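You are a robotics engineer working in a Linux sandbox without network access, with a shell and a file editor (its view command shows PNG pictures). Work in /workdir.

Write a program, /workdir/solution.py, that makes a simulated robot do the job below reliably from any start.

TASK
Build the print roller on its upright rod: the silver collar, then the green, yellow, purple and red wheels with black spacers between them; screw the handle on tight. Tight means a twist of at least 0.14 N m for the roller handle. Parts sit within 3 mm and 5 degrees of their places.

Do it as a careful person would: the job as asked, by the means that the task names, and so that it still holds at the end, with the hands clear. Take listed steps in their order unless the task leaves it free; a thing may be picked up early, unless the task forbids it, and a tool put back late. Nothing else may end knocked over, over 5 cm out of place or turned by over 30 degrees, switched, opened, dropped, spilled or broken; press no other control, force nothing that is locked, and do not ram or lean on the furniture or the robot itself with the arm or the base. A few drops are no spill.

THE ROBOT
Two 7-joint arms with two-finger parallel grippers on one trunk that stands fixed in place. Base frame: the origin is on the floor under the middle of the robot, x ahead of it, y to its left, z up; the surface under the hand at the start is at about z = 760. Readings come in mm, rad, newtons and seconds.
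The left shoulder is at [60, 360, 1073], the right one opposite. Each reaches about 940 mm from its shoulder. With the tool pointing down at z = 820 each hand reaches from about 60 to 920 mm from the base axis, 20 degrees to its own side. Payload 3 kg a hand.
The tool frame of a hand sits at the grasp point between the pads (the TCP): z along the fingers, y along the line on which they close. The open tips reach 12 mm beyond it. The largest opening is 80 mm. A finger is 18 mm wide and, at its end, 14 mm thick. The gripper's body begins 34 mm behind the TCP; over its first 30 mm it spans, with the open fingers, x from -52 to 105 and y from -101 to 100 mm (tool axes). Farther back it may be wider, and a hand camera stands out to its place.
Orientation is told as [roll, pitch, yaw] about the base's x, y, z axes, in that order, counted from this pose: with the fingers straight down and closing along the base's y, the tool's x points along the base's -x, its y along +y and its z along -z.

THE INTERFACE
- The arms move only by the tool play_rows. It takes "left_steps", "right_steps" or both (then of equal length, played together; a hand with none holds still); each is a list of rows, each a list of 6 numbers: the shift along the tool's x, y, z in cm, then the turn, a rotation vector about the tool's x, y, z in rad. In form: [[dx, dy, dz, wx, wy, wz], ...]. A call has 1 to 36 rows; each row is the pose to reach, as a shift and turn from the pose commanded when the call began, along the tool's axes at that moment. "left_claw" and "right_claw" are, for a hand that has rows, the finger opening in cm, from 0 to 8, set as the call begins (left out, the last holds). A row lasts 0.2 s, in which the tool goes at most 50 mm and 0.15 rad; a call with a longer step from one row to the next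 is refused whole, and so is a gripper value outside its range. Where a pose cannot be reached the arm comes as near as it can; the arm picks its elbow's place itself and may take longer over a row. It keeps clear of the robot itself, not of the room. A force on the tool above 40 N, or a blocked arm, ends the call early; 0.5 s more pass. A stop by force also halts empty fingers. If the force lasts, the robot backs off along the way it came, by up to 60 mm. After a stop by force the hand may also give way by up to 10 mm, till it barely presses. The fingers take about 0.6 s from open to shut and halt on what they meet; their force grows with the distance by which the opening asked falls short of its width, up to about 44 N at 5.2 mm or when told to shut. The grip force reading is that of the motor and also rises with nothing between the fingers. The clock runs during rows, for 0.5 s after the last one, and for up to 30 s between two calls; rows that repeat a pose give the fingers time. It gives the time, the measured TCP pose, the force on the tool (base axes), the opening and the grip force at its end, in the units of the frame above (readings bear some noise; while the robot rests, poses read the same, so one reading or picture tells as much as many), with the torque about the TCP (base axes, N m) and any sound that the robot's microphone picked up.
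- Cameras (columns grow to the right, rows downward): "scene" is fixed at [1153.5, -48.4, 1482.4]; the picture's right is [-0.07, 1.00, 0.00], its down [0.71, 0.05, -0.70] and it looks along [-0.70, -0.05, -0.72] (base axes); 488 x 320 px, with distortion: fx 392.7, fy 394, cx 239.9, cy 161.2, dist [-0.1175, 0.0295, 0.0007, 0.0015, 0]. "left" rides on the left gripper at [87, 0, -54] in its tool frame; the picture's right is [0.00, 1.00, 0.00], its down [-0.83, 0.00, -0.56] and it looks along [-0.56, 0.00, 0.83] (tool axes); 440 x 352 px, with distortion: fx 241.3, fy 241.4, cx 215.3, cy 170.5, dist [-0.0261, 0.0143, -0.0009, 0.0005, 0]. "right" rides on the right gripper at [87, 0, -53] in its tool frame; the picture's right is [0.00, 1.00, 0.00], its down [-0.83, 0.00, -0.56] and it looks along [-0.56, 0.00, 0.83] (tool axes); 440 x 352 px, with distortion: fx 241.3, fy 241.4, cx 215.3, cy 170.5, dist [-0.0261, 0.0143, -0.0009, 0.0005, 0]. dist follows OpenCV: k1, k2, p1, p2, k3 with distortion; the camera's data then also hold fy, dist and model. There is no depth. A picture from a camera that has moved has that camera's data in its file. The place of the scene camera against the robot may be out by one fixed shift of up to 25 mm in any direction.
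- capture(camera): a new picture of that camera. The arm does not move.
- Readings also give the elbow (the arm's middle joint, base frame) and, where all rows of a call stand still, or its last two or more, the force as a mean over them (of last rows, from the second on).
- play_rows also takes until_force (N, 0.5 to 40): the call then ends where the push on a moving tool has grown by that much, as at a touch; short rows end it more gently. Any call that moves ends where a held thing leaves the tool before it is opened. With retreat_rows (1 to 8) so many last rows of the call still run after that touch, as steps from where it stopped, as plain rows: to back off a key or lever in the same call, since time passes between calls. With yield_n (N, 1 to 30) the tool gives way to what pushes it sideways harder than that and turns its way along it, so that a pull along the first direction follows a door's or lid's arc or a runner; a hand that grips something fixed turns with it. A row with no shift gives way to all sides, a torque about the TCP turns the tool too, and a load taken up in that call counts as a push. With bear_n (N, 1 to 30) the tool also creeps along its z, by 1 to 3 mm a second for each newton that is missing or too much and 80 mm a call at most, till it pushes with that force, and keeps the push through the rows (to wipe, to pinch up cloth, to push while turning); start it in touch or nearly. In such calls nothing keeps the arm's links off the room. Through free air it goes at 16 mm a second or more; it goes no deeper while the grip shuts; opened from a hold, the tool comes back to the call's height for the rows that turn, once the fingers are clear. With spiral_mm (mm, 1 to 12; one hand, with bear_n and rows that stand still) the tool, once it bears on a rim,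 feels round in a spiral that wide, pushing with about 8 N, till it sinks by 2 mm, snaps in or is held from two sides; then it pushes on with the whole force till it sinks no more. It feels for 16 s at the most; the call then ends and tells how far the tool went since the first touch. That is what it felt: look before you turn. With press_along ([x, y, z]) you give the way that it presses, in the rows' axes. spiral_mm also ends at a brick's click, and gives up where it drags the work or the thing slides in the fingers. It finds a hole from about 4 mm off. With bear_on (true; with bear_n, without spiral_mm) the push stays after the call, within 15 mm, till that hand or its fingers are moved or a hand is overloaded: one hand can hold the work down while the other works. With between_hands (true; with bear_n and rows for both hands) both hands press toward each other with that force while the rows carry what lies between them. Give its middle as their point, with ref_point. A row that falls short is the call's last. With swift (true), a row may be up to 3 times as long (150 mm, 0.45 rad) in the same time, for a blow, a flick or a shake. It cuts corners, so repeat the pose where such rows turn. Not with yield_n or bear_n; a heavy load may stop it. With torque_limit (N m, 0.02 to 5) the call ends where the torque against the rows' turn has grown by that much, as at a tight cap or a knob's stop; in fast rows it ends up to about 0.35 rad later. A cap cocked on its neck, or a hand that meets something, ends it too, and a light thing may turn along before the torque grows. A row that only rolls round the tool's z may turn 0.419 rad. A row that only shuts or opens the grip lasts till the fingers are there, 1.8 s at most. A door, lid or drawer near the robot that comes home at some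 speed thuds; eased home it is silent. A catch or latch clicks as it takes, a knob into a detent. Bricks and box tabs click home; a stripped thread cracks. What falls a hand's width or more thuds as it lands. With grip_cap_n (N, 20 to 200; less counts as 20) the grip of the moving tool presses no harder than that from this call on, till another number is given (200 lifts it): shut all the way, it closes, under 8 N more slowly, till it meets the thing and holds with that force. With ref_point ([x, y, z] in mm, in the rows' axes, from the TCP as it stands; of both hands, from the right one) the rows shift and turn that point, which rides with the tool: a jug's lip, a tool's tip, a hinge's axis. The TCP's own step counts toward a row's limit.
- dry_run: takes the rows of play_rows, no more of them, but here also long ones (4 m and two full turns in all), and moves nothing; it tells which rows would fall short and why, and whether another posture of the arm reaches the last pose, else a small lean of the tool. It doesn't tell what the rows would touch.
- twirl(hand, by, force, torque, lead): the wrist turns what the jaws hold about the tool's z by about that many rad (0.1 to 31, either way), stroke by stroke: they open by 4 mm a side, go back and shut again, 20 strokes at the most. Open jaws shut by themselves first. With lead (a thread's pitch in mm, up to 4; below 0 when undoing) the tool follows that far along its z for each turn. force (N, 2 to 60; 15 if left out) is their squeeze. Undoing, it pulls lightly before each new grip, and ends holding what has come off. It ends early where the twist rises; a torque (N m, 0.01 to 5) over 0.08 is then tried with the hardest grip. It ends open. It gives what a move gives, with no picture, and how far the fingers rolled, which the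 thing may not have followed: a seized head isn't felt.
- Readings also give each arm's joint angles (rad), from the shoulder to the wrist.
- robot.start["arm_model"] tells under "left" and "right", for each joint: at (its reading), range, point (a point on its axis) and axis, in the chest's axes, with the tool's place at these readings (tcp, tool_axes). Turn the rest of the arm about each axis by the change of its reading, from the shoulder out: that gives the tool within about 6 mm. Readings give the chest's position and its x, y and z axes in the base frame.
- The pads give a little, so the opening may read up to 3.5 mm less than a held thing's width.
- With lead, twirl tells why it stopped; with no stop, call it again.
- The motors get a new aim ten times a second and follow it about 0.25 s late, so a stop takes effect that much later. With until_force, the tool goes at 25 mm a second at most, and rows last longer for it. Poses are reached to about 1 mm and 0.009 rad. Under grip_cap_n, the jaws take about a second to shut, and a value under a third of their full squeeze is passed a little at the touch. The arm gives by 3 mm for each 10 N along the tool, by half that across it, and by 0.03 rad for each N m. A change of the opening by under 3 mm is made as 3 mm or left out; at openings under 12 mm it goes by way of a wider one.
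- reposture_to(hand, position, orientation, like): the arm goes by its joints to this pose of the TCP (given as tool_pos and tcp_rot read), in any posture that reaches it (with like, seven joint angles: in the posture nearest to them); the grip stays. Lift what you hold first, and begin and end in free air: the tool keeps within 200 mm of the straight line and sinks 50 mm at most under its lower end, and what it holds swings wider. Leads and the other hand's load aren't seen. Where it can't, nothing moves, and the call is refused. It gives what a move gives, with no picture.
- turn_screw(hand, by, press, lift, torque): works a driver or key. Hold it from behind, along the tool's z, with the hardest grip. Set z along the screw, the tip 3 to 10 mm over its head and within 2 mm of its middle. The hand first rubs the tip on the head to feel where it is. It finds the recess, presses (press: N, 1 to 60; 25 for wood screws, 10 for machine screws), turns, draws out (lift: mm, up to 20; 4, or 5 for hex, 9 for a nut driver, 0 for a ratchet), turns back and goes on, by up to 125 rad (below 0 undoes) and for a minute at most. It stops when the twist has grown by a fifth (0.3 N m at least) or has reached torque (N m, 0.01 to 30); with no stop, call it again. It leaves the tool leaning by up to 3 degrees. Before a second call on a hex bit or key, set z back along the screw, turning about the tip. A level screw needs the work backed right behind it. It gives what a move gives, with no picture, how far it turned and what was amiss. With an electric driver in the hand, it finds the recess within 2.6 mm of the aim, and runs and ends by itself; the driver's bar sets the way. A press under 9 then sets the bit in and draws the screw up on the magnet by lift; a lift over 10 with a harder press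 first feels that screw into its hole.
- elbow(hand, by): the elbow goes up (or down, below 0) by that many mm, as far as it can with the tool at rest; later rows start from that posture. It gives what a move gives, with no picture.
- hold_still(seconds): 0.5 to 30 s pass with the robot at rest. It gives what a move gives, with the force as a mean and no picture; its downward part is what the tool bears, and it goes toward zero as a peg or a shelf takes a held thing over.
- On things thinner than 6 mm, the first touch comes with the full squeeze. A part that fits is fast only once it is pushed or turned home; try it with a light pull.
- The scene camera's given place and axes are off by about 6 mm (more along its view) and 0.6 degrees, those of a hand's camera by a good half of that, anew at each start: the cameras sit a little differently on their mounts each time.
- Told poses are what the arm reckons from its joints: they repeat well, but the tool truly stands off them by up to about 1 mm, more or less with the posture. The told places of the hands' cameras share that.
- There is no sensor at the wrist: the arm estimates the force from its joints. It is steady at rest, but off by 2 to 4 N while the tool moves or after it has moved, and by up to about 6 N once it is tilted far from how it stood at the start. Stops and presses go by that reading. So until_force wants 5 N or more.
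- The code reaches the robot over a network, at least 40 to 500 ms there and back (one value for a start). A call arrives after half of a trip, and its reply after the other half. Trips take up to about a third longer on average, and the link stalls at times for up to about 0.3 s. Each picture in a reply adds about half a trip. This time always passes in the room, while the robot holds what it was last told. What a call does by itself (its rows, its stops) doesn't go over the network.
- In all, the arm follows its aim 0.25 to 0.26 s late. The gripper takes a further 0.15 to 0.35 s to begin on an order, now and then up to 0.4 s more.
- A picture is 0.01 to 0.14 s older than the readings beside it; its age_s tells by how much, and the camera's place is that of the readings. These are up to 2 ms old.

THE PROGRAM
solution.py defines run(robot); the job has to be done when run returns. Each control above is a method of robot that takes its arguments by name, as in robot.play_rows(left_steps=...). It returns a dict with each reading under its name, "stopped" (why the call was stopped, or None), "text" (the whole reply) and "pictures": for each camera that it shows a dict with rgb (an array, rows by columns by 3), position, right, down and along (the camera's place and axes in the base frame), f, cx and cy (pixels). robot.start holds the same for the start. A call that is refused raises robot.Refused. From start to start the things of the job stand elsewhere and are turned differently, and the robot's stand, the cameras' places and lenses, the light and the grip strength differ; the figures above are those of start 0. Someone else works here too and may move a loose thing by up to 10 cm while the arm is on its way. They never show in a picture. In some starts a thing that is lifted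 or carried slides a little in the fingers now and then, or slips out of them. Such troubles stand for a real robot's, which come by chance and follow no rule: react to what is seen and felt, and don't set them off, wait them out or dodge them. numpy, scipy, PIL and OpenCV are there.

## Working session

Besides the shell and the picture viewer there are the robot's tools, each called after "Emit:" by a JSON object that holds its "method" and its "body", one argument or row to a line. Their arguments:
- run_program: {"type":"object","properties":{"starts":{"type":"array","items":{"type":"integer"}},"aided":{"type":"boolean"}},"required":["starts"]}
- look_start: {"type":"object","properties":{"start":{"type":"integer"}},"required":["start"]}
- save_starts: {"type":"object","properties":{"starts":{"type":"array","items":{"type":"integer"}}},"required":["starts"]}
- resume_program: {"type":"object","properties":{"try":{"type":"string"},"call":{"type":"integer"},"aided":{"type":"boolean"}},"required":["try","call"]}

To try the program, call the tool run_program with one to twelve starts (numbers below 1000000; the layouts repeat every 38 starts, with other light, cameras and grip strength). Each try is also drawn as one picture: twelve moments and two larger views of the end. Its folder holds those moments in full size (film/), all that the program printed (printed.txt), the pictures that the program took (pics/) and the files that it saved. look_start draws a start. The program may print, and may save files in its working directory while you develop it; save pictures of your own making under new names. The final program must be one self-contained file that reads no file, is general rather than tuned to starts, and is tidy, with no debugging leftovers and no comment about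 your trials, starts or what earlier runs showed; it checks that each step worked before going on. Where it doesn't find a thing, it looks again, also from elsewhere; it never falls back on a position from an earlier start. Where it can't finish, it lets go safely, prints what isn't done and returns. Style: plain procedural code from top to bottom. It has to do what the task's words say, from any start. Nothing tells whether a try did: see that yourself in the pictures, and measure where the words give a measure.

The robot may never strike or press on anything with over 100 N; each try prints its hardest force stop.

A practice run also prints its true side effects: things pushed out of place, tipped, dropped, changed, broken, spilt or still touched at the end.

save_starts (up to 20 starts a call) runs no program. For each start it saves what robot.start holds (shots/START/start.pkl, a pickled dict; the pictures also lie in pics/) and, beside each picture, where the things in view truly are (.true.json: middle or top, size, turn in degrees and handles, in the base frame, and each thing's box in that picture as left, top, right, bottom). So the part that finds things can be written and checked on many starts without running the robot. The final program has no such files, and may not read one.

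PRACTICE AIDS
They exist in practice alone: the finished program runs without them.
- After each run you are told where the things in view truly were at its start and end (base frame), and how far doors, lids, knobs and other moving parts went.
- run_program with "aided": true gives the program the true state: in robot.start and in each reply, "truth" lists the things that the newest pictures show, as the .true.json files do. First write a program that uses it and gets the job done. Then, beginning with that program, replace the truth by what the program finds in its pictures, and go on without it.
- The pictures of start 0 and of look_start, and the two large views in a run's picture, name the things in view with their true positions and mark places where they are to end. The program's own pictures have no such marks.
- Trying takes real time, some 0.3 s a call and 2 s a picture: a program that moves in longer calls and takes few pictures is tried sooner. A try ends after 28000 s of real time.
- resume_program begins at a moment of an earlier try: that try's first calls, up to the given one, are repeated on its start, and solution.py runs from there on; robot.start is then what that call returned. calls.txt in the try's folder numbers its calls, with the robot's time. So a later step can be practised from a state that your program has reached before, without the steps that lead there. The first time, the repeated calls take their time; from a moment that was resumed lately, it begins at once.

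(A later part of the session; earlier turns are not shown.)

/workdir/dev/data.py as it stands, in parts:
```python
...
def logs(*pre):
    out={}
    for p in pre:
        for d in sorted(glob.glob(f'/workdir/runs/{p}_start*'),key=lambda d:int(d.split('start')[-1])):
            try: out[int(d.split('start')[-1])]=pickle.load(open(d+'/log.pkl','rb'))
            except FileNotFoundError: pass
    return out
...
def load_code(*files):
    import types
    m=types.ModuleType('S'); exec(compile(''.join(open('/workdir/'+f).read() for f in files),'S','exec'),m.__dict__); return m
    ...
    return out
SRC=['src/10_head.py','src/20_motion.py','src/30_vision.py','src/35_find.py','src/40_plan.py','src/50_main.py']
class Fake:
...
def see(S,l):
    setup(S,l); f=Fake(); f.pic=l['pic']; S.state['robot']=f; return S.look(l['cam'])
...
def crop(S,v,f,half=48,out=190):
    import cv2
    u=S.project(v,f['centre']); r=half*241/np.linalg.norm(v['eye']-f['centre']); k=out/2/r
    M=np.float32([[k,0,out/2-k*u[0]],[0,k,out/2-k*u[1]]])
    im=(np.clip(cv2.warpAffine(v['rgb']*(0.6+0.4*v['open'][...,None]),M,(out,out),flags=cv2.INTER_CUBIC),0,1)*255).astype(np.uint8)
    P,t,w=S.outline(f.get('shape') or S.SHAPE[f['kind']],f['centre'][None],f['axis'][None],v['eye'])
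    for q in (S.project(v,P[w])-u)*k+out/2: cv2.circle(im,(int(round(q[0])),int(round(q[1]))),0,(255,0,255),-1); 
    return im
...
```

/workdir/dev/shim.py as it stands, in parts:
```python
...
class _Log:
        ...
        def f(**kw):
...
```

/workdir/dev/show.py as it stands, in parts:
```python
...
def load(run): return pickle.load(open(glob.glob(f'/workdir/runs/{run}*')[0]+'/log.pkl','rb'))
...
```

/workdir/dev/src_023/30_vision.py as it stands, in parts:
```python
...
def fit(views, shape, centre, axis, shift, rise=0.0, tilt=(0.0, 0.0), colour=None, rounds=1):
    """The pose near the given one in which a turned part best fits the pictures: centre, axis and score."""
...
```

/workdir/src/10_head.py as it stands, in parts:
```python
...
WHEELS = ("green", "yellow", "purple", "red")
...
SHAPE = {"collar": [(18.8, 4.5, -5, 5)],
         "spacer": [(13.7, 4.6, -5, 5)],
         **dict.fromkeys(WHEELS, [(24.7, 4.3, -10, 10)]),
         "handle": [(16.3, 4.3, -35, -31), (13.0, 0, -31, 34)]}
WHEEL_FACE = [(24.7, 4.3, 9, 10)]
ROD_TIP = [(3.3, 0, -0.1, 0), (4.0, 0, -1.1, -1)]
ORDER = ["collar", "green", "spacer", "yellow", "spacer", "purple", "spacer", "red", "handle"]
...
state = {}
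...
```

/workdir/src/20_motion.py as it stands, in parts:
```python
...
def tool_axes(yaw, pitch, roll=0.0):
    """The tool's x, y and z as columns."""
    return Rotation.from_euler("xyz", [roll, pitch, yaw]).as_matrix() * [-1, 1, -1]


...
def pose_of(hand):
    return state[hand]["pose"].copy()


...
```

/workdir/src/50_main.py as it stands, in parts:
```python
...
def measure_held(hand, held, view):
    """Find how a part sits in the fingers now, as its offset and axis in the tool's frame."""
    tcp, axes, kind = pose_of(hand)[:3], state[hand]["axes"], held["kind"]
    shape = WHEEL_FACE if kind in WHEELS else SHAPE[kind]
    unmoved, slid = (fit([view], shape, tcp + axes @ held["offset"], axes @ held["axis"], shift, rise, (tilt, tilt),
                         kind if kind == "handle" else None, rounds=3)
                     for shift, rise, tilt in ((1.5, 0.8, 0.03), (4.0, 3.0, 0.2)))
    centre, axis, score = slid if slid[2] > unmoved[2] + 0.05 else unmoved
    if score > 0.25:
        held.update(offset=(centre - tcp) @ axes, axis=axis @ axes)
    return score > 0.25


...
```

Emit:
{"method": "run_program", "body": {
  "starts": [20,5,17,12,1,23,25,3],
  "aided": true
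}}

```text
start 20: the program crashed; ended at 281 s after 127 calls; force stops 0; side effects: none; picture: runs/025_start20/film.png
truly, at the start (base frame, mm): collar middle [602.0, -237.0, 774.0], turned 20.0 degrees; print wheel middle [695.0, -250.0, 779.0], turned -90.0 degrees; spacer ring middle [557.0, -170.0, 774.0], turned -86.0 degrees; print wheel middle [693.0, 214.0, 779.0], turned 30.0 degrees; spacer ring middle [546.0, 18.0, 774.0], turned 123.0 degrees; print wheel middle [695.0, -160.0, 779.0], turned -90.0 degrees; spacer ring middle [577.0, -76.0, 774.0], turned 94.0 degrees; print wheel middle [698.0, 115.0, 779.0], turned -19.0 degrees; roller handle middle [732.0, -316.0, 782.0], turned -109.0 degrees; roller work board middle [625.0, -50.0, 782.0], turned -90.0 degrees; roller rod middle [695.0, -50.0, 870.0], turned -90.0 degrees
truly, at the end (base frame, mm): collar middle [578.0, -281.0, 774.0], turned -17.0 degrees; print wheel middle [695.0, -250.0, 779.0], turned -90.0 degrees; spacer ring middle [557.0, -170.0, 774.0], turned -86.0 degrees; print wheel middle [693.0, 214.0, 779.0], turned 30.0 degrees; spacer ring middle [546.0, 18.0, 774.0], turned 123.0 degrees; print wheel middle [695.0, -160.0, 779.0], turned -90.0 degrees; spacer ring middle [577.0, -76.0, 774.0], turned 94.0 degrees; print wheel middle [698.0, 115.0, 779.0], turned -19.0 degrees; roller handle middle [732.0, -316.0, 782.0], turned -109.0 degrees; roller work board middle [625.0, -50.0, 782.0], turned -90.0 degrees; roller rod middle [695.0, -50.0, 870.0], turned -90.0 degrees; wide flat paintbrush middle [813.0, -170.0, 794.0], turned 65.0 degrees; spare mixing cup middle [860.0, -355.0, 775.0], turned -50.0 degrees; mixing cup middle [832.0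, -136.0, 775.0], turned -90.0 degrees; round paintbrush middle [872.0, -450.0, 771.0], turned 0.0 degrees; violet paint jar middle [855.0, -67.0, 779.0], turned -98.0 degrees
real 413 s, cpu 49 s, 24 pictures
Traceback (most recent call last):
  File "solution.py", line 1476, in run
    try: _run(robot)
         ~~~~^^^^^^^
  File "solution.py", line 1405, in run
    add(kind)
    ~~~^^^^^^
  File "solution.py", line 1468, in w
    try: return g(*a,**k)
                ~^^^^^^^^
  File "solution.py", line 1271, in add
    raise Stuck(f"the {name_of(kind)} would not go on the rod")
<run_path>.Stuck: the collar would not go on the rod

start 5: the program ran to its end; ended at 161 s after 70 calls; force stops 0; side effects: none; picture: runs/025_start5/film.png
truly, at the start (base frame, mm): collar middle [685.0, -195.0, 774.0], turned -90.0 degrees; print wheel middle [801.0, -208.0, 779.0], turned -84.0 degrees; spacer ring middle [611.0, -171.0, 774.0], turned -76.0 degrees; print wheel middle [785.0, 224.0, 779.0], turned 39.0 degrees; spacer ring middle [730.0, -269.0, 774.0], turned -35.0 degrees; print wheel middle [812.0, -124.0, 779.0], turned 2.0 degrees; spacer ring middle [677.0, -87.0, 774.0], turned -63.0 degrees; print wheel middle [785.0, 110.0, 779.0], turned -90.0 degrees; roller handle middle [664.0, 57.0, 784.0], turned -150.0 degrees; roller rod middle [795.0, 0.0, 870.0], turned -90.0 degrees; roller work board middle [725.0, 0.0, 782.0], turned -90.0 degrees
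truly, at the end (base frame, mm): print wheel middle [795.0, 0.0, 859.0], turned -16.0 degrees; spacer ring middle [611.0, -171.0, 774.0], turned -76.0 degrees; print wheel middle [785.0, 224.0, 779.0], turned 39.0 degrees; spacer ring middle [795.0, 0.0, 874.0], turned -11.0 degrees; print wheel middle [812.0, -124.0, 779.0], turned 2.0 degrees; spacer ring middle [677.0, -87.0, 774.0], turned -63.0 degrees; print wheel middle [785.0, 110.0, 779.0], turned -90.0 degrees; roller handle middle [666.0, 54.0, 784.0], turned -72.0 degrees; roller rod middle [795.0, 0.0, 870.0], turned -90.0 degrees; roller work board middle [725.0, 0.0, 782.0], turned -90.0 degrees; wide flat paintbrush middle [913.0, -120.0, 794.0], turned 65.0 degrees; mixing cup middle [932.0, -86.0, 775.0], turned -90.0 degrees; violet paint jar middle [955.0, -17.0, 779.0], turned -98.0 degrees; grass painting middle [961.0, 0.0, 760.0], its own corners [[887.0, 103.0, 760.0], [890.0, -108.0, 760.0], [1038.0, -104.0, 760.0], [1037.0, 105.0, 760.0]], 100% lying open; bottle cap middle [920.0, 200.0, 766.0], turned -90.0 degrees; paint jar lid middle [990.0, 215.0, 765.0], turned -70.0 degrees
real 267 s, cpu 25 s, 19 pictures

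start 17: the program ran to its end; ended at 160 s after 72 calls; force stops 0; side effects: none; picture: runs/025_start17/film.png
truly, at the start (base frame, mm): collar middle [728.0, -88.0, 774.0], turned 10.0 degrees; print wheel middle [795.0, -100.0, 779.0], turned -90.0 degrees; spacer ring middle [648.0, 125.0, 774.0], turned -164.0 degrees; print wheel middle [800.0, 335.0, 779.0], turned 169.0 degrees; spacer ring middle [740.0, 273.0, 774.0], turned -108.0 degrees; print wheel middle [804.0, -19.0, 779.0], turned -56.0 degrees; spacer ring middle [637.0, 48.0, 774.0], turned -159.0 degrees; print wheel middle [797.0, 203.0, 779.0], turned 100.0 degrees; roller handle middle [723.0, -187.0, 781.0], turned -56.0 degrees; roller rod middle [795.0, 100.0, 870.0], turned -90.0 degrees; roller work board middle [725.0, 100.0, 782.0], turned -90.0 degrees
truly, at the end (base frame, mm): print wheel middle [795.0, 100.0, 859.0], turned -83.0 degrees; spacer ring middle [648.0, 125.0, 774.0], turned -164.0 degrees; print wheel middle [800.0, 335.0, 779.0], turned 169.0 degrees; spacer ring middle [795.0, 100.0, 874.0], turned -121.0 degrees; print wheel middle [804.0, -19.0, 779.0], turned -56.0 degrees; spacer ring middle [637.0, 48.0, 774.0], turned -159.0 degrees; print wheel middle [797.0, 203.0, 779.0], turned 100.0 degrees; roller handle middle [723.0, -187.0, 780.0], turned -56.0 degrees; roller rod middle [795.0, 100.0, 870.0], turned -90.0 degrees; roller work board middle [725.0, 100.0, 782.0], turned -90.0 degrees; wide flat paintbrush middle [913.0, -20.0, 794.0], turned 65.0 degrees; mixing cup middle [932.0, 14.0, 775.0], turned -90.0 degrees; violet paint jar middle [955.0, 83.0, 779.0], turned -98.0 degrees; grass painting middle [961.0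, 99.0, 760.0], its own corners [[887.0, 203.0, 760.0], [890.0, -8.0, 760.0], [1038.0, -5.0, 760.0], [1037.0, 205.0, 760.0]], 100% lying open; bottle cap middle [920.0, 300.0, 766.0], turned -90.0 degrees; paint jar lid middle [990.0, 315.0, 765.0], turned -70.0 degrees
real 282 s, cpu 27 s, 19 pictures

start 12: the program ran to its end; ended at 180 s after 78 calls; force stops 0; side effects: none; picture: runs/025_start12/film.png
truly, at the start (base frame, mm): collar middle [485.0, -145.0, 774.0], turned -90.0 degrees; print wheel middle [595.0, -150.0, 779.0], turned -90.0 degrees; spacer ring middle [501.0, 126.0, 774.0], turned -15.0 degrees; print wheel middle [601.0, 302.0, 779.0], turned 85.0 degrees; spacer ring middle [422.0, -191.0, 774.0], turned 30.0 degrees; print wheel middle [595.0, -60.0, 779.0], turned -90.0 degrees; spacer ring middle [435.0, 220.0, 774.0], turned -55.0 degrees; print wheel middle [596.0, 190.0, 779.0], turned 151.0 degrees; roller handle middle [422.0, -135.0, 782.0], turned -87.0 degrees; roller rod middle [595.0, 50.0, 870.0], turned -90.0 degrees; bottle cap middle [720.0, 250.0, 766.0], turned -90.0 degrees; roller work board middle [525.0, 50.0, 782.0], turned -90.0 degrees; paint jar lid middle [790.0, 265.0, 765.0], turned -70.0 degrees; violet paint jar middle [755.0, 33.0, 779.0], turned -98.0 degrees; grass painting middle [761.0, 50.0, 760.0], its own corners [[687.0, 153.0, 760.0], [690.0, -58.0, 760.0], [838.0, -54.0, 760.0], [837.0, 155.0, 760.0]], 100% lying open; paint jar lid middle [865.0, 235.0, 794.0], turned -80.0 degrees
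truly, at the end (base frame, mm): print wheel middle [595.0, 50.0, 859.0], turned -90.0 degrees; spacer ring middle [501.0, 126.0, 774.0], turned -15.0 degrees; print wheel middle [601.0, 302.0, 779.0], turned 85.0 degrees; spacer ring middle [422.0, -191.0, 774.0], turned 30.0 degrees; print wheel middle [595.0, -60.0, 779.0], turned -90.0 degrees; spacer ring middle [595.0, 50.0, 874.0], turned -66.0 degrees; print wheel middle [596.0, 190.0, 779.0], turned 151.0 degrees; roller handle middle [422.0, -135.0, 782.0], turned -87.0 degrees; roller rod middle [595.0, 50.0, 870.0], turned -90.0 degrees; roller work board middle [525.0, 50.0, 782.0], turned -90.0 degrees; wide flat paintbrush middle [713.0, -70.0, 794.0], turned 65.0 degrees; violet paint jar middle [755.0, 33.0, 779.0], turned -98.0 degrees; mixing cup middle [732.0, -36.0, 775.0], turned -90.0 degrees; grass painting middle [761.0, 50.0, 760.0], its own corners [[687.0, 153.0, 760.0], [690.0, -58.0, 760.0], [838.0, -54.0, 760.0], [837.0, 155.0, 760.0]], 100% lying open; bottle cap middle [720.0, 250.0, 766.0], turned -90.0 degrees; paint jar lid middle [790.0, 265.0, 765.0], turned -70.0 degrees
truly, parts that move: pen drawer slides from 0 (shut) to 320 (open) mm: 0 at the start, 0 to 0 on the way, 0 at the end
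real 290 s, cpu 30 s, 19 pictures

start 1: the program ran to its end; ended at 305 s after 152 calls; force stops 0; side effects: none; picture: runs/025_start1/film.png
truly, at the start (base frame, mm): collar middle [515.0, -292.0, 774.0], turned -84.0 degrees; print wheel middle [645.0, -300.0, 779.0], turned -90.0 degrees; spacer ring middle [522.0, -187.0, 774.0], turned 96.0 degrees; print wheel middle [640.0, 100.0, 779.0], turned -90.0 degrees; spacer ring middle [514.0, 76.0, 774.0], turned 124.0 degrees; print wheel middle [633.0, -207.0, 779.0], turned -115.0 degrees; spacer ring middle [584.0, 174.0, 774.0], turned 95.0 degrees; print wheel middle [635.0, 10.0, 779.0], turned -90.0 degrees; roller handle middle [485.0, -137.0, 784.0], turned -99.0 degrees; bottle cap middle [770.0, 100.0, 766.0], turned -90.0 degrees; roller rod middle [645.0, -100.0, 870.0], turned -90.0 degrees; paint jar lid middle [840.0, 115.0, 765.0], turned -70.0 degrees; blank drawing sheet middle [795.0, 285.0, 760.0], its own corners [[714.0, 384.0, 760.0], [729.0, 175.0, 760.0], [876.0, 185.0, 760.0], [862.0, 395.0, 760.0]], 100% lying open; paint jar lid middle [915.0, 85.0, 794.0], turned -80.0 degrees; white paint jar middle [915.0, 85.0, 779.0], turned -80.0 degrees; roller work board middle [575.0, -100.0, 782.0], turned -90.0 degrees
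truly, at the end (base frame, mm): print wheel middle [645.0, -100.0, 859.0], turned -31.0 degrees; spacer ring middle [522.0, -187.0, 774.0], turned 96.0 degrees; print wheel middle [640.0, 100.0, 779.0], turned -90.0 degrees; spacer ring middle [514.0, 76.0, 774.0], turned 124.0 degrees; print wheel middle [633.0, -207.0, 779.0], turned -115.0 degrees; spacer ring middle [645.0, -100.0, 874.0], turned 80.0 degrees; print wheel middle [635.0, 10.0, 779.0], turned -90.0 degrees; roller handle middle [481.0, -136.0, 784.0], turned -174.0 degrees; roller rod middle [645.0, -100.0, 870.0], turned -90.0 degrees; roller work board middle [575.0, -100.0, 782.0], turned -90.0 degrees; wide flat paintbrush middle [763.0, -220.0, 794.0], turned 65.0 degrees; violet paint jar middle [805.0, -117.0, 779.0], turned -98.0 degrees; mixing cup middle [782.0, -186.0, 775.0], turned -90.0 degrees; grass painting middle [811.0, -101.0, 760.0], its own corners [[737.0, 3.0, 760.0], [740.0, -208.0, 760.0], [888.0, -205.0, 760.0], [887.0, 5.0, 760.0]], 100% lying open; bottle cap middle [770.0, 100.0, 766.0], turned -90.0 degrees; paint jar lid middle [840.0, 115.0, 765.0], turned -70.0 degrees
real 499 s, cpu 60 s, 35 pictures

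start 23: the program ran to its end; ended at 178 s after 80 calls; force stops 0; side effects: none; picture: runs/025_start23/film.png
truly, at the start (base frame, mm): collar middle [535.0, -195.0, 774.0], turned -90.0 degrees; print wheel middle [645.0, -200.0, 779.0], turned -90.0 degrees; spacer ring middle [546.0, -11.0, 774.0], turned 171.0 degrees; print wheel middle [637.0, 274.0, 779.0], turned 22.0 degrees; spacer ring middle [533.0, 217.0, 774.0], turned 90.0 degrees; print wheel middle [634.0, -99.0, 779.0], turned 5.0 degrees; spacer ring middle [584.0, 44.0, 774.0], turned 86.0 degrees; print wheel middle [651.0, 128.0, 779.0], turned 1.0 degrees; roller handle middle [511.0, -246.0, 784.0], turned 98.0 degrees; roller rod middle [645.0, 0.0, 870.0], turned -90.0 degrees; roller work board middle [575.0, 0.0, 782.0], turned -90.0 degrees; bottle cap middle [770.0, 200.0, 766.0], turned -90.0 degrees; spare mixing cup middle [810.0, -305.0, 775.0], turned -50.0 degrees; wide flat paintbrush middle [763.0, -120.0, 794.0], turned 65.0 degrees; round paintbrush middle [822.0, -400.0, 771.0], turned 0.0 degrees; fine liner brush middle [821.0, -440.0, 770.0], turned 0.0 degrees
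truly, at the end (base frame, mm): print wheel middle [645.0, 0.0, 859.0], turned -24.0 degrees; spacer ring middle [546.0, -11.0, 774.0], turned 171.0 degrees; print wheel middle [637.0, 274.0, 779.0], turned 22.0 degrees; spacer ring middle [645.0, 0.0, 874.0], turned 72.0 degrees; print wheel middle [634.0, -99.0, 779.0], turned 5.0 degrees; spacer ring middle [584.0, 44.0, 774.0], turned 86.0 degrees; print wheel middle [651.0, 128.0, 779.0], turned 1.0 degrees; roller handle middle [515.0, -245.0, 784.0], turned 20.0 degrees; roller rod middle [645.0, 0.0, 870.0], turned -90.0 degrees; roller work board middle [575.0, 0.0, 782.0], turned -90.0 degrees; wide flat paintbrush middle [763.0, -120.0, 794.0], turned 65.0 degrees; violet paint jar middle [805.0, -17.0, 779.0], turned -98.0 degrees; mixing cup middle [782.0, -86.0, 775.0], turned -90.0 degrees; grass painting middle [811.0, 0.0, 760.0], its own corners [[737.0, 103.0, 760.0], [740.0, -108.0, 760.0], [888.0, -104.0, 760.0], [887.0, 105.0, 760.0]], 100% lying open; bottle cap middle [770.0, 200.0, 766.0], turned -90.0 degrees; paint jar lid middle [840.0, 215.0, 765.0], turned -70.0 degrees
real 292 s, cpu 31 s, 20 pictures

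start 25: the program ran to its end; ended at 149 s after 74 calls; force stops 0; side effects: none; picture: runs/025_start25/film.png
truly, at the start (base frame, mm): collar middle [701.0, -240.0, 774.0], turned 58.0 degrees; print wheel middle [777.0, -239.0, 779.0], turned -40.0 degrees; spacer ring middle [666.0, 228.0, 774.0], turned 175.0 degrees; print wheel middle [790.0, 150.0, 779.0], turned -90.0 degrees; spacer ring middle [736.0, -20.0, 774.0], turned 36.0 degrees; print wheel middle [811.0, -140.0, 779.0], turned -117.0 degrees; spacer ring middle [609.0, 51.0, 774.0], turned 86.0 degrees; print wheel middle [785.0, 60.0, 779.0], turned -90.0 degrees; roller handle middle [645.0, -131.0, 784.0], turned -173.0 degrees; roller rod middle [795.0, -50.0, 870.0], turned -90.0 degrees; roller work board middle [725.0, -50.0, 782.0], turned -90.0 degrees; wide flat paintbrush middle [913.0, -170.0, 794.0], turned 65.0 degrees; mixing cup middle [932.0, -136.0, 775.0], turned -90.0 degrees
truly, at the end (base frame, mm): print wheel middle [795.0, -50.0, 859.0], turned -23.0 degrees; spacer ring middle [795.0, -50.0, 874.0], turned 161.0 degrees; print wheel middle [790.0, 150.0, 779.0], turned -90.0 degrees; spacer ring middle [736.0, -20.0, 774.0], turned 36.0 degrees; print wheel middle [811.0, -140.0, 779.0], turned -117.0 degrees; spacer ring middle [609.0, 51.0, 774.0], turned 86.0 degrees; print wheel middle [785.0, 60.0, 779.0], turned -90.0 degrees; roller handle middle [644.0, -127.0, 784.0], turned 109.0 degrees; roller rod middle [795.0, -50.0, 870.0], turned -90.0 degrees; roller work board middle [725.0, -50.0, 782.0], turned -90.0 degrees; wide flat paintbrush middle [913.0, -170.0, 794.0], turned 65.0 degrees; violet paint jar middle [955.0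, -67.0, 779.0], turned -98.0 degrees; mixing cup middle [932.0, -136.0, 775.0], turned -90.0 degrees; grass painting middle [961.0, -51.0, 760.0], its own corners [[887.0, 53.0, 760.0], [890.0, -158.0, 760.0], [1038.0, -155.0, 760.0], [1037.0, 55.0, 760.0]], 100% lying open; bottle cap middle [920.0, 150.0, 766.0], turned -90.0 degrees; paint jar lid middle [990.0, 165.0, 765.0], turned -70.0 degrees
real 256 s, cpu 28 s, 19 pictures

start 3: the program ran to its end; ended at 166 s after 84 calls; force stops 0; side effects: none; picture: runs/025_start3/film.png
truly, at the start (base frame, mm): collar middle [647.0, -230.0, 774.0], turned -80.0 degrees; print wheel middle [745.0, -250.0, 779.0], turned -90.0 degrees; spacer ring middle [741.0, 102.0, 774.0], turned -122.0 degrees; print wheel middle [742.0, 177.0, 779.0], turned -170.0 degrees; spacer ring middle [608.0, -63.0, 774.0], turned 82.0 degrees; print wheel middle [759.0, -142.0, 779.0], turned 43.0 degrees; spacer ring middle [582.0, -150.0, 774.0], turned 0.0 degrees; print wheel middle [733.0, 23.0, 779.0], turned -145.0 degrees; roller handle middle [778.0, -396.0, 775.0], turned 129.0 degrees; roller rod middle [745.0, -50.0, 870.0], turned -90.0 degrees; roller work board middle [675.0, -50.0, 782.0], turned -90.0 degrees
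truly, at the end (base frame, mm): print wheel middle [745.0, -50.0, 859.0], turned -79.0 degrees; spacer ring middle [741.0, 102.0, 774.0], turned -122.0 degrees; print wheel middle [742.0, 177.0, 779.0], turned -170.0 degrees; spacer ring middle [608.0, -63.0, 774.0], turned 82.0 degrees; print wheel middle [759.0, -142.0, 779.0], turned 43.0 degrees; spacer ring middle [745.0, -50.0, 874.0], turned 3.0 degrees; print wheel middle [733.0, 23.0, 779.0], turned -145.0 degrees; roller handle middle [778.0, -396.0, 775.0], turned 129.0 degrees; roller rod middle [745.0, -50.0, 870.0], turned -90.0 degrees; roller work board middle [675.0, -50.0, 782.0], turned -90.0 degrees; wide flat paintbrush middle [863.0, -170.0, 794.0], turned 65.0 degrees; mixing cup middle [882.0, -136.0, 775.0], turned -90.0 degrees; violet paint jar middle [905.0, -67.0, 779.0], turned -98.0 degrees; grass painting middle [911.0, -51.0, 760.0], its own corners [[837.0, 53.0, 760.0], [840.0, -158.0, 760.0], [988.0, -155.0, 760.0], [987.0, 55.0, 760.0]], 100% lying open; bottle cap middle [870.0, 150.0, 766.0], turned -90.0 degrees; paint jar lid middle [940.0, 165.0, 765.0], turned -70.0 degrees
real 291 s, cpu 33 s, 21 pictures
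```

```bash
cd /workdir; for s in 20 1; do echo "== $s"; grep -E "^HELD|^TOP|^ROD F|heard|slide<put_on_rod" runs/025_start$s/dbg.txt | cut -c1-135 | head -16; done; for s in 5 17 12 23 25 3; do echo "== $s"; grep -E "^HELD|heard|slide<put_on_rod" runs/025_start$s/dbg.txt | grep -v spacer | sed -E 's/slide<put_on_rod<add//; s/Tz.*gap//' | cut -c1-110 | head -7; done
```

```text
== 20
HELD collar True [-10.3, -0.4, 8.8] pitch 60 tilt 17 err [-1.0, 0.2, -1.5] tilt 0
HELD collar True [-9.6, -0.4, 8.2] pitch 61 tilt 18 err [-0.3, 0.4, -1.8] tilt 0
HELD collar True [-9.6, -0.6, 8.5] pitch 60 tilt 18 err [-1.0, -0.1, -2.3] tilt 0
HELD collar True [-9.8, -0.3, 7.9] pitch 59 tilt 17 err [-0.9, -0.1, -2.1] tilt 0
HELD collar True [-8.9, -1.3, 8.4] pitch 60 tilt 18 err [-0.8, 0.0, -1.8] tilt 0
HELD collar True [-10.0, -0.8, 8.7] pitch 56 tilt 14 err [-1.2, -0.2, -2.4] tilt 0
HELD collar True [-9.1, -0.3, 8.5] pitch 57 tilt 14 err [-0.3, -0.3, -1.4] tilt 0
HELD collar True [-10.4, -0.6, 8.5] pitch 60 tilt 17 err [-0.6, 0.3, -2.7] tilt 0
== 1
HELD collar True [-7.8, -0.4, 8.4] pitch 55 tilt 13 err [0.0, -0.1, -1.5] tilt 0
HELD collar True [-8.8, -0.2, 7.4] pitch 59 tilt 16 err [-0.1, -0.3, -0.2] tilt 0
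HELD collar True [-8.6, -0.4, 7.3] pitch 59 tilt 16 err [-0.0, 0.5, -1.4] tilt 0
HELD collar True [-6.6, 0.1, 14.1] pitch 51 tilt 8 err [5.7, -1.6, 36.6] tilt 0
HELD collar True [-8.2, -0.1, 7.5] pitch 59 tilt 16 err [-0.6, 0.1, -0.8] tilt 1
HELD collar True [-9.8, -0.3, 8.3] pitch 59 tilt 16 err [-0.4, -0.5, -0.4] tilt 0
HELD collar True [-7.3, -0.0, 7.8] pitch 43 tilt 1 err [0.6, -0.8, 0.5] tilt 0
HELD collar True [-7.7, 0.2, 8.1] pitch 44 tilt 13 err [0.5, -0.3, 0.2] tilt 10
  #114 t240 r slide<put_on_rod<add [645.7, -100.0, 887.3] [-0.0, 0.77, -2.97] F [0.5, 2.6, 1.4] Tz -0.26 -0.09 gap 36.1  
TOP collar ([646.3, -101.2, 844.8], 'err [1.3, -1.2, 0.8] tilt 0')
HELD green True [-3.4, 0.2, 3.8] pitch 43 tilt 1 err [-0.3, -0.2, 0.4] tilt 0
HELD green True [-2.6, 0.3, 4.1] pitch 43 tilt 13 err [1.0, -0.0, 0.5] tilt 12
  #130 t269 r slide<put_on_rod<add [645.8, -100.5, 886.6] [0.0, 0.75, -2.96] F [1.0, 2.3, 2.9] Tz -0.07 0.17 gap 52.2  
TOP green ([645.1, -99.2, 864.5], 'err [0.1, 0.8, 5.5] tilt 0')
HELD spacer True [-6.3, -0.1, 9.4] pitch 31 tilt 1 err [-1.8, -1.4, -0.2] tilt 0
HELD spacer True [-6.1, 0.3, 9.9] pitch 32 tilt 2 err [-0.7, -0.8, -0.2] tilt 1
== 5
HELD collar True [-8.8, -0.8, 8.2] pitch 44 tilt 1 err [1.2, 0.0, -0.7] tilt 0
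HELD collar True [-9.2, -0.3, 8.0] pitch 43 tilt 13 err [-0.6, 0.5, -1.6] tilt 13
  #32 t91 r  [796.7, -0.7, 891.5] [0.0, 0.76, -2.92] F [-1.3, 1.6, -1.2]  36.6  
HELD green True [-4.5, -0.6, 4.4] pitch 43 tilt 1 err [1.1, -0.1, -0.1] tilt 0
HELD green True [-4.8, 0.3, 4.2] pitch 43 tilt 13 err [0.6, 0.2, -0.1] tilt 13
  #49 t125 r  [796.4, 1.5, 891.4] [0.0, 0.75, -2.93] F [-0.6, 0.1, 0.5]  52.2  
  #66 t155 r  [796.9, -0.7, 945.3] [-0.0, 0.52, -2.93] F [0.1, 0.0, -0.7]  26.6  
== 17
HELD collar True [-7.3, -0.7, 7.8] pitch 44 tilt 2 err [0.4, -0.7, -1.3] tilt 0
HELD collar True [-6.2, 0.5, 8.2] pitch 45 tilt 15 err [2.0, -1.7, -0.4] tilt 13
  #34 t89 r  [794.8, 98.3, 887.5] [-0.0, 0.78, -2.82] F [1.6, -0.2, -1.4]  36.6  
HELD green True [-3.6, 0.6, 4.7] pitch 43 tilt 0 err [1.7, -1.6, 0.3] tilt 0
HELD green True [-2.6, -0.1, 4.8] pitch 44 tilt 14 err [1.4, -1.3, -0.2] tilt 13
  #50 t120 r  [795.9, 98.2, 887.2] [-0.0, 0.76, -2.83] F [0.7, -1.1, -1.2]  52.1  
  #68 t154 l  [796.6, 99.8, 945.6] [0.0, 0.52, 3.04] F [-1.9, 0.3, 0.2]  27.0  
== 12
HELD collar True [-6.6, 0.0, 9.2] pitch 30 tilt 1 err [0.5, -1.1, -0.4] tilt 0
HELD collar True [-6.1, -0.1, 10.1] pitch 30 tilt 1 err [-0.1, -0.3, -0.4] tilt 0
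  #37 t97 r  [594.9, 49.2, 944.7] [-0.0, 0.53, -2.73] F [1.3, 0.7, -0.2]  36.3  
  #38 t99 r set_jaws<withdraw<put_on_rod [594.9, 49.2, 944.6] [-0.0, 0.52, -2.73] F [1.5, 0.6, 0.1]  58.5  ['h
HELD green True [-4.1, -0.2, 4.7] pitch 43 tilt 0 err [0.6, 0.2, 0.4] tilt 0
HELD green True [-4.4, 0.2, 4.5] pitch 43 tilt 14 err [0.9, 0.1, -0.6] tilt 13
  #53 t125 r  [595.8, 49.3, 886.7] [0.0, 0.76, -2.72] F [1.2, 0.2, 0.7]  52.2  
== 23
HELD collar True [-8.0, 0.6, 7.4] pitch 45 tilt 2 err [0.2, 1.3, 0.0] tilt 1
HELD collar True [-7.6, 0.2, 8.2] pitch 45 tilt 15 err [-0.8, 0.2, -0.4] tilt 13
  #36 t90 r  [644.0, 0.3, 887.8] [0.0, 0.79, -2.83] F [0.8, 1.5, 0.5]  36.2  
HELD green True [-3.9, 0.3, 5.7] pitch 43 tilt 0 err [-0.3, -0.3, 0.6] tilt 0
HELD green True [-3.4, 0.1, 5.9] pitch 43 tilt 13 err [0.5, 0.5, 0.6] tilt 13
  #56 t130 r  [644.4, 0.4, 887.4] [-0.0, 0.75, -2.84] F [-0.2, 1.3, 0.3]  52.1  
  #76 t173 l  [645.2, -1.1, 945.2] [-0.01, 0.52, 2.83] F [0.8, 0.8, 2.7]  27.0  
== 25
HELD collar True [-7.8, -0.4, 7.8] pitch 43 tilt 1 err [0.4, -0.8, -0.7] tilt 0
HELD collar True [-8.5, -0.4, 7.6] pitch 44 tilt 14 err [0.6, 0.4, -0.0] tilt 13
  #34 t83 r  [795.7, -50.0, 887.7] [0.0, 0.77, -2.99] F [0.5, -1.2, -0.9]  37.0  
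HELD green True [-3.9, -0.9, 5.8] pitch 43 tilt 1 err [0.2, 0.3, -1.2] tilt 0
HELD green True [-3.7, -0.3, 5.8] pitch 44 tilt 14 err [1.2, 0.5, -0.5] tilt 13
  #52 t113 r  [793.7, -50.9, 887.1] [0.01, 0.78, -2.98] F [-0.3, -0.9, 0.0]  51.5  
  #70 t145 l  [795.0, -49.6, 944.5] [0.0, 0.52, 2.88] F [-0.6, 0.2, 0.5]  27.0  
== 3
HELD collar True [-9.2, -0.9, 8.8] pitch 59 tilt 17 err [-1.4, 1.3, -1.5] tilt 0
HELD collar True [-7.8, -0.9, 7.8] pitch 43 tilt 1 err [-0.9, 1.7, 0.0] tilt 0
HELD collar True [-7.7, -0.7, 7.9] pitch 43 tilt 13 err [-1.1, 0.9, 0.7] tilt 13
  #45 t106 r  [745.4, -49.2, 887.1] [0.0, 0.75, -2.96] F [-0.2, -1.9, 1.0]  35.7  
HELD green True [-4.2, -0.4, 5.0] pitch 43 tilt 0 err [0.6, 1.4, 0.0] tilt 1
HELD green True [-4.1, -0.8, 4.7] pitch 43 tilt 13 err [0.3, 1.0, 0.2] tilt 13
  #64 t135 r  [745.2, -50.9, 887.2] [-0.0, 0.75, -2.95] F [-0.4, -1.8, 1.5]  52.1  
```

```bash
cd /workdir; cat > /tmp/v.py <<'E'
import sys; sys.path.insert(0,'/workdir/dev')
from data import *
import cv2
S=load_code(*SRC)
rows=[]
for s in (20,1,3,25):
    L=pickle.load(open(f'/workdir/runs/025_start{s}/log.pkl','rb'))
    i=[k for k,l in enumerate(L) if l['tag'].startswith('pinch')][0]
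    S.state.clear(); S.state.update(pickle.loads(L[i]['state'])); v=see(S,L[i]); h=L[i]['cam']
    held=S.state[h]['held']; tcp,ax=S.pose_of(h)[:3],S.state[h]['axes']
    fs=[S.fit([v],S.SHAPE['collar'],tcp+ax@held['offset'],ax@held['axis'],sh,ri,(t,t),None,rounds=3) for sh,ri,t in((1.5,.8,.03),(4,3,.2))]
    print(s,[(round(f[2],2),round(np.degrees(np.arccos(f[1][2])))) for f in fs])
    plain=crop(S,v,dict(centre=fs[0][0],axis=fs[0][1],shape=[(0.1,0,0,0.1)]),30,300)
    rows.append(np.vstack([plain]+[crop(S,v,dict(kind='collar',centre=f[0],axis=f[1]),30,300) for f in fs]))
cv2.imwrite('/tmp/a.png',np.hstack(rows)[...,::-1])
E
python3 /tmp/v.py
```

```text
20 [(np.float64(0.57), 1), (np.float64(0.64), 17)]
1 [(np.float64(0.56), 0), (np.float64(0.66), 13)]
3 [(np.float64(0.58), 1), (np.float64(0.65), 16)]
25 [(np.float64(0.61), 1), (np.float64(0.65), 13)]
```

View /tmp/a.png

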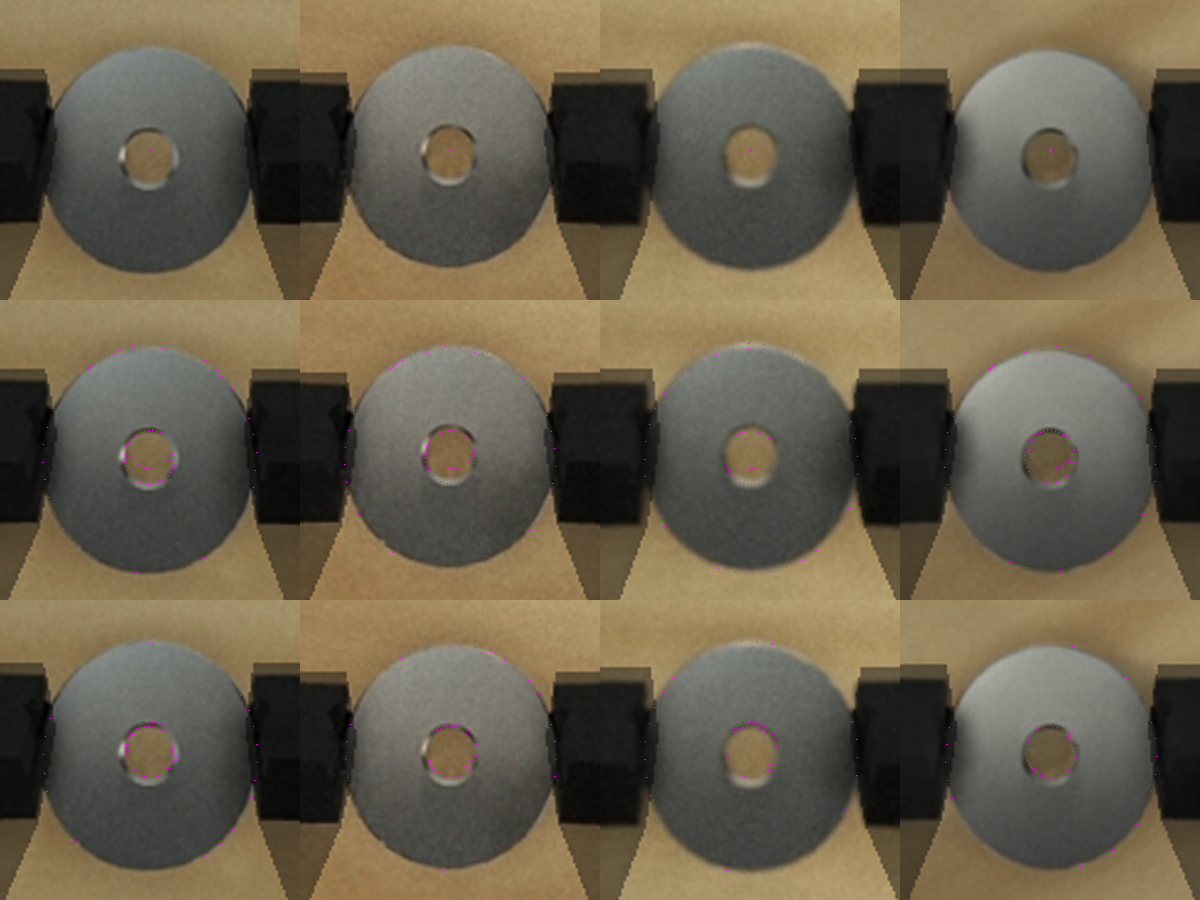

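```bash
cd /workdir; cat > /tmp/v.py <<'E'
import sys; sys.path.insert(0,'/workdir/dev')
from data import *
S=load_code(*SRC)
C={'old':[(18.8,4.5,-5,5)],'4..5':[(18.8,4.5,4,5)],'1..5':[(18.8,4.5,1,5)],'-2..2':[(18.8,4.5,-2,2)],'0..4':[(18.8,4.5,0,4)],'2..3':[(18.8,4.5,2,3)]}
R={k:[] for k in C}
for run in('023','025'):
  for s,L in logs(run).items():
    n=0
    for i,l in enumerate(L):
        if not l['tag'].startswith(('pinch','put_on_rod')) or n>=2: continue
        st=pickle.loads(l['state']); h=l['cam']; held=st[h].get('held')
        if not held or held['kind']!='collar': continue
        n+=1
        S.state.clear(); S.state.update(st); v=see(S,l); tcp,ax=S.pose_of(h)[:3],S.state[h]['axes']
        t=[t for t in l['truth'] if t['name']=='collar']
        if not t: continue
        p0=S.pose_of(h)[4] if l['tag'].startswith('pinch') else p0
        axis=np.array([np.sin(p0),0,-np.cos(p0)]); off=-11*axis
        for k,shape in C.items():
            fs=[S.fit([v],shape,tcp+ax@off,ax@axis,sh,ri,(tt,tt),None,rounds=3) for sh,ri,tt in((1.5,.8,.03),(4,3,.2))]
            e=(fs[0][0]-t[0]['centre'])@S.tool_axes(S.pose_of(h)[3],S.pose_of(h)[4]-p0)
            R[k].append([p0>0.6,fs[0][2],fs[1][2]-fs[0][2],np.degrees(np.arccos(min(1,fs[1][1]@ax@axis))),*e])
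for k,r in R.items():
    r=np.array(r,float)
    for g in(0,1):
        q=r[r[:,0]==g]; print(k,'steep' if g else '30   ',len(q),'score %.2f/%.2f gain %.3f max %.3f tilt %.0f'%(q[:,1].mean(),q[:,1].min(),q[:,2].mean(),q[:,2].max(),q[:,3].mean()),'err',q[:,4:].mean(0).round(2),q[:,4:].std(0).round(2))
E
time python3 /tmp/v.py
```

```text
old 30    26 score 0.62/0.50 gain 0.023 max 0.079 tilt 3 err [-0.16 -0.32  0.17] [0.58 0.65 0.58]
old steep 14 score 0.61/0.56 gain 0.044 max 0.100 tilt 10 err [ 0.15 -0.06  0.29] [0.73 0.89 0.63]
4..5 30    26 score 0.66/0.56 gain 0.019 max 0.070 tilt 3 err [ 0.09 -0.39  0.15] [0.73 0.7  0.73]
4..5 steep 14 score 0.66/0.59 gain 0.023 max 0.053 tilt 6 err [ 0.32 -0.01  0.28] [0.89 0.98 0.64]
1..5 30    26 score 0.60/0.47 gain 0.022 max 0.062 tilt 4 err [-0.43 -0.19  0.29] [0.58 0.6  0.67]
1..5 steep 14 score 0.64/0.57 gain 0.030 max 0.052 tilt 9 err [ 0.09 -0.06  0.27] [0.73 0.93 0.67]
-2..2 30    26 score 0.58/0.48 gain 0.041 max 0.062 tilt 7 err [-1.39 -0.22 -0.23] [0.68 0.52 0.71]
-2..2 steep 14 score 0.61/0.53 gain 0.053 max 0.074 tilt 10 err [-0.37 -0.05 -0.19] [0.91 0.95 0.55]
0..4 30    26 score 0.60/0.48 gain 0.024 max 0.073 tilt 5 err [-0.82 -0.2   0.08] [0.59 0.59 0.64]
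0..4 steep 14 score 0.63/0.56 gain 0.034 max 0.048 tilt 10 err [-0.04 -0.06  0.08] [0.8  0.97 0.66]
2..3 30    26 score 0.66/0.55 gain 0.020 max 0.058 tilt 3 err [-0.7  -0.25 -0.04] [0.59 0.62 0.75]
2..3 steep 14 score 0.65/0.57 gain 0.031 max 0.057 tilt 7 err [-0.01 -0.   -0.01] [0.74 0.97 0.61]
real	0m45.679s
user	0m45.425s
sys	0m0.481s
```

```bash
cd /workdir; python3 - <<'E'
import re,glob,collections
n=collections.Counter()
for f in sorted(glob.glob('runs/02[013]_start*/dbg.txt')):
    for l in open(f):
        m=re.match(r'HELD (\w+) (\w+) (\[.*?\]) pitch (-?\d+) tilt (\d+) err (\[.*?\]) tilt (\d+)',l)
        if m:
            k=m[1]; n[k]+=1; e=eval(m[6]); off=eval(m[3])
            if k!='handle' and (abs(int(m[5])-int(m[7]))>4 or max(map(abs,e))>2.5 or (int(m[7])>4 and abs(int(m[4])-30)>3)): print(f[5:-8],l.strip()[5:])
print(n)
E
```

```text
020_start0 spacer True [4.3, 0.2, 10.8] pitch 34 tilt 33 err [-1.6, 0.5, 1.0] tilt 28
020_start0 purple True [-3.3, -0.8, 4.6] pitch 41 tilt 12 err [0.0, 0.6, 0.9] tilt 10
020_start17 red True [-2.9, -0.2, 4.9] pitch 41 tilt 11 err [0.8, -0.1, -0.5] tilt 10
020_start18 spacer True [-4.3, 0.6, 4.3] pitch 29 tilt 29 err [-1.0, -0.8, 0.2] tilt 22
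020_start18 spacer True [-4.0, 1.1, 5.0] pitch 29 tilt 2 err [-1.0, -0.2, -1.4] tilt 7
020_start18 purple True [-2.4, 1.5, 5.2] pitch 42 tilt 12 err [0.4, -0.4, 1.5] tilt 11
020_start2 collar True [-8.0, 0.9, 7.6] pitch 46 tilt 17 err [0.6, 0.4, 0.7] tilt 0
020_start3 purple True [0.9, 0.2, 2.8] pitch 40 tilt 10 err [1.9, 1.1, 3.4] tilt 10
021_start10 purple True [-3.5, 0.4, 4.9] pitch 41 tilt 11 err [0.5, -0.6, 0.6] tilt 10
021_start2 collar True [-7.9, 0.8, 9.4] pitch 45 tilt 15 err [0.8, 0.1, -0.5] tilt 0
021_start2 green True [-1.3, 0.6, 7.0] pitch 31 tilt 1 err [2.7, 0.5, 2.3] tilt 0
021_start22 spacer True [-5.8, -0.5, 10.8] pitch -16 tilt 40 err [1.9, -0.6, -0.9] tilt 41
021_start22 spacer True [-5.0, -0.2, 9.9] pitch 26 tilt 4 err [-0.9, 0.5, 0.0] tilt 5
021_start24 yellow True [4.7, -1.9, 12.0] pitch 52 tilt 23 err [9.9, 1.3, 39.1] tilt 0
021_start24 red True [-1.9, 0.1, 5.8] pitch 24 tilt 6 err [0.2, 0.5, 0.2] tilt 6
021_start3 purple True [-1.8, 0.7, 5.4] pitch 41 tilt 11 err [0.7, -0.6, 1.8] tilt 10
021_start6 spacer True [-5.9, -0.8, 9.0] pitch 30 tilt 1 err [-0.3, 2.6, -0.2] tilt 0
021_start6 spacer True [-5.9, -0.6, 8.9] pitch 32 tilt 2 err [-0.1, 2.6, 1.0] tilt 1
021_start9 spacer True [1.8, 0.1, 11.3] pitch 52 tilt 75 err [0.4, -0.5, -1.5] tilt 90
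023_start11 collar True [-8.9, 0.2, 11.1] pitch 34 tilt 4 err [0.3, 1.5, -2.9] tilt 0
023_start11 green True [-0.9, -0.3, 5.3] pitch 31 tilt 1 err [2.2, 2.6, 0.8] tilt 0
023_start16 red True [-5.0, -2.4, 11.7] pitch -31 tilt 8 err [-7.8, -7.4, -3.3] tilt 0
023_start19 purple True [-4.4, -0.2, 4.1] pitch 40 tilt 11 err [0.9, -0.3, -0.2] tilt 9
023_start21 red True [9.0, 2.2, 1.8] pitch -30 tilt 7 err [2.5, 8.3, -0.5] tilt 0
023_start22 spacer True [-6.3, -0.7, 12.1] pitch -15 tilt 39 err [2.0, -0.6, -1.1] tilt 41
023_start4 purple True [-1.4, 0.4, 6.0] pitch 23 tilt 7 err [0.1, 0.4, 0.5] tilt 6
023_start9 spacer True [3.3, 0.6, 10.6] pitch 51 tilt 74 err [0.4, -0.3, -0.8] tilt 90
023_start9 yellow True [-2.9, 0.2, 5.8] pitch 24 tilt 6 err [0.5, -0.9, -0.4] tilt 6
Counter({'spacer': 217, 'handle': 96, 'red': 73, 'collar': 72, 'yellow': 70, 'green': 69, 'purple': 68})
```

```bash
cd /workdir; python3 - <<'E'
def sub(p,a,b):
    s=open(p).read(); assert s.count(a)==1,(p,a,s.count(a)); open(p,'w').write(s.replace(a,b))
H,Z='src/10_head.py','src/50_main.py'
sub(H,'WHEEL_FACE = [(24.7, 4.3, 9, 10)]\n','HELD_SHAPE = {**SHAPE, "collar": [(18.8, 4.5, 3.5, 4.5)], **dict.fromkeys(WHEELS, [(24.7, 4.3, 9, 10)])}\n')
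sub(Z,'''    shape = WHEEL_FACE if kind in WHEELS else SHAPE[kind]
    unmoved, slid = (fit([view], shape, tcp + axes @ held["offset"], axes @ held["axis"], shift, rise, (tilt, tilt),
                         kind if kind == "handle" else None, rounds=3)
                     for shift, rise, tilt in ((1.5, 0.8, 0.03), (4.0, 3.0, 0.2)))
    centre, axis, score = slid if slid[2] > unmoved[2] + 0.05 else unmoved
''','''    colour, margin = (kind, 0.05) if kind == "handle" else (None, 0.12)
    unmoved, slid = (fit([view], HELD_SHAPE[kind], tcp + axes @ held["offset"], axes @ held["axis"], shift, rise,
                         (tilt, tilt), colour, rounds=3)
                     for shift, rise, tilt in ((1.5, 0.8, 0.03), (4.0, 3.0, 0.2)))
    centre, axis, score = slid if slid[2] > unmoved[2] + margin else unmoved
''')
E
cat > /tmp/v.py <<'E'
import sys; sys.path.insert(0,'/workdir/dev')
from data import *
S=load_code(*SRC); R={}
for run in('023','025'):
  for s,L in logs(run).items():
    for i,l in enumerate(L):
        if not l['tag'].startswith('pinch'): continue
        st=pickle.loads(l['state']); h=l['cam']; held=st[h].get('held')
        if not held or held['kind']=='handle' or (held['kind']!='collar' and (i+s)%3): continue
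        S.state.clear(); S.state.update(st); v=see(S,l); tcp,ax=S.pose_of(h)[:3],S.state[h]['axes']
        name={'collar':'collar','spacer':'spacer ring'}.get(held['kind'],'print wheel')
        t=min([t for t in l['truth'] if t['name']==name],key=lambda t:np.linalg.norm(t['centre']-tcp))
        if t['tilt']>3: continue
        for slide in (0,4):
            g=dict(held,offset=held['offset']+slide*ax[2]); ok=S.measure_held(h,g,v)
            g2=dict(held,offset=held['offset']+[slide,0,0]); S.measure_held(h,g2,v)
            for q in(g,g2):
                e=tcp+ax@q['offset']-t['centre']; tilt=np.degrees(np.arccos(min(1,(ax@q['axis'])[2])))
                R.setdefault((name,slide),[]).append([np.hypot(*e[:2]),abs(e[2]),tilt])
for k,r in R.items():
    r=np.array(r); print(k,len(r),'median',np.median(r,0).round(1),'p95',np.percentile(r,95,axis=0).round(1),'max',r.max(0).round(1))
E
time python3 /tmp/v.py; dev/build.sh src/*.py dev/shim.py; rm -rf dev/src_026; cp -r src dev/src_026
```

```text
('collar', 0) 70 median [0.8 0.5 0.6] p95 [1.8 1.3 1.3] max [ 6.5 36.1  5.9]
('collar', 4) 70 median [1.5 2.5 0.9] p95 [2.4 4.  1.9] max [ 6.7 38.2  9.8]
('print wheel', 0) 36 median [0.7 0.4 0.8] p95 [3.3 1.2 2.8] max [6.6 1.6 6.8]
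('print wheel', 4) 36 median [2.2 2.6 0.9] p95 [6.  4.  2.7] max [20.2  4.4  6.7]
('spacer ring', 0) 30 median [0.8 0.6 1.2] p95 [1.9 1.  1.8] max [2.3 1.1 2. ]
('spacer ring', 4) 30 median [1.3 2.  1. ] p95 [2.2 3.3 1.7] max [2.5 3.6 1.8]
real	0m53.273s
user	0m53.193s
sys	0m0.380s
```

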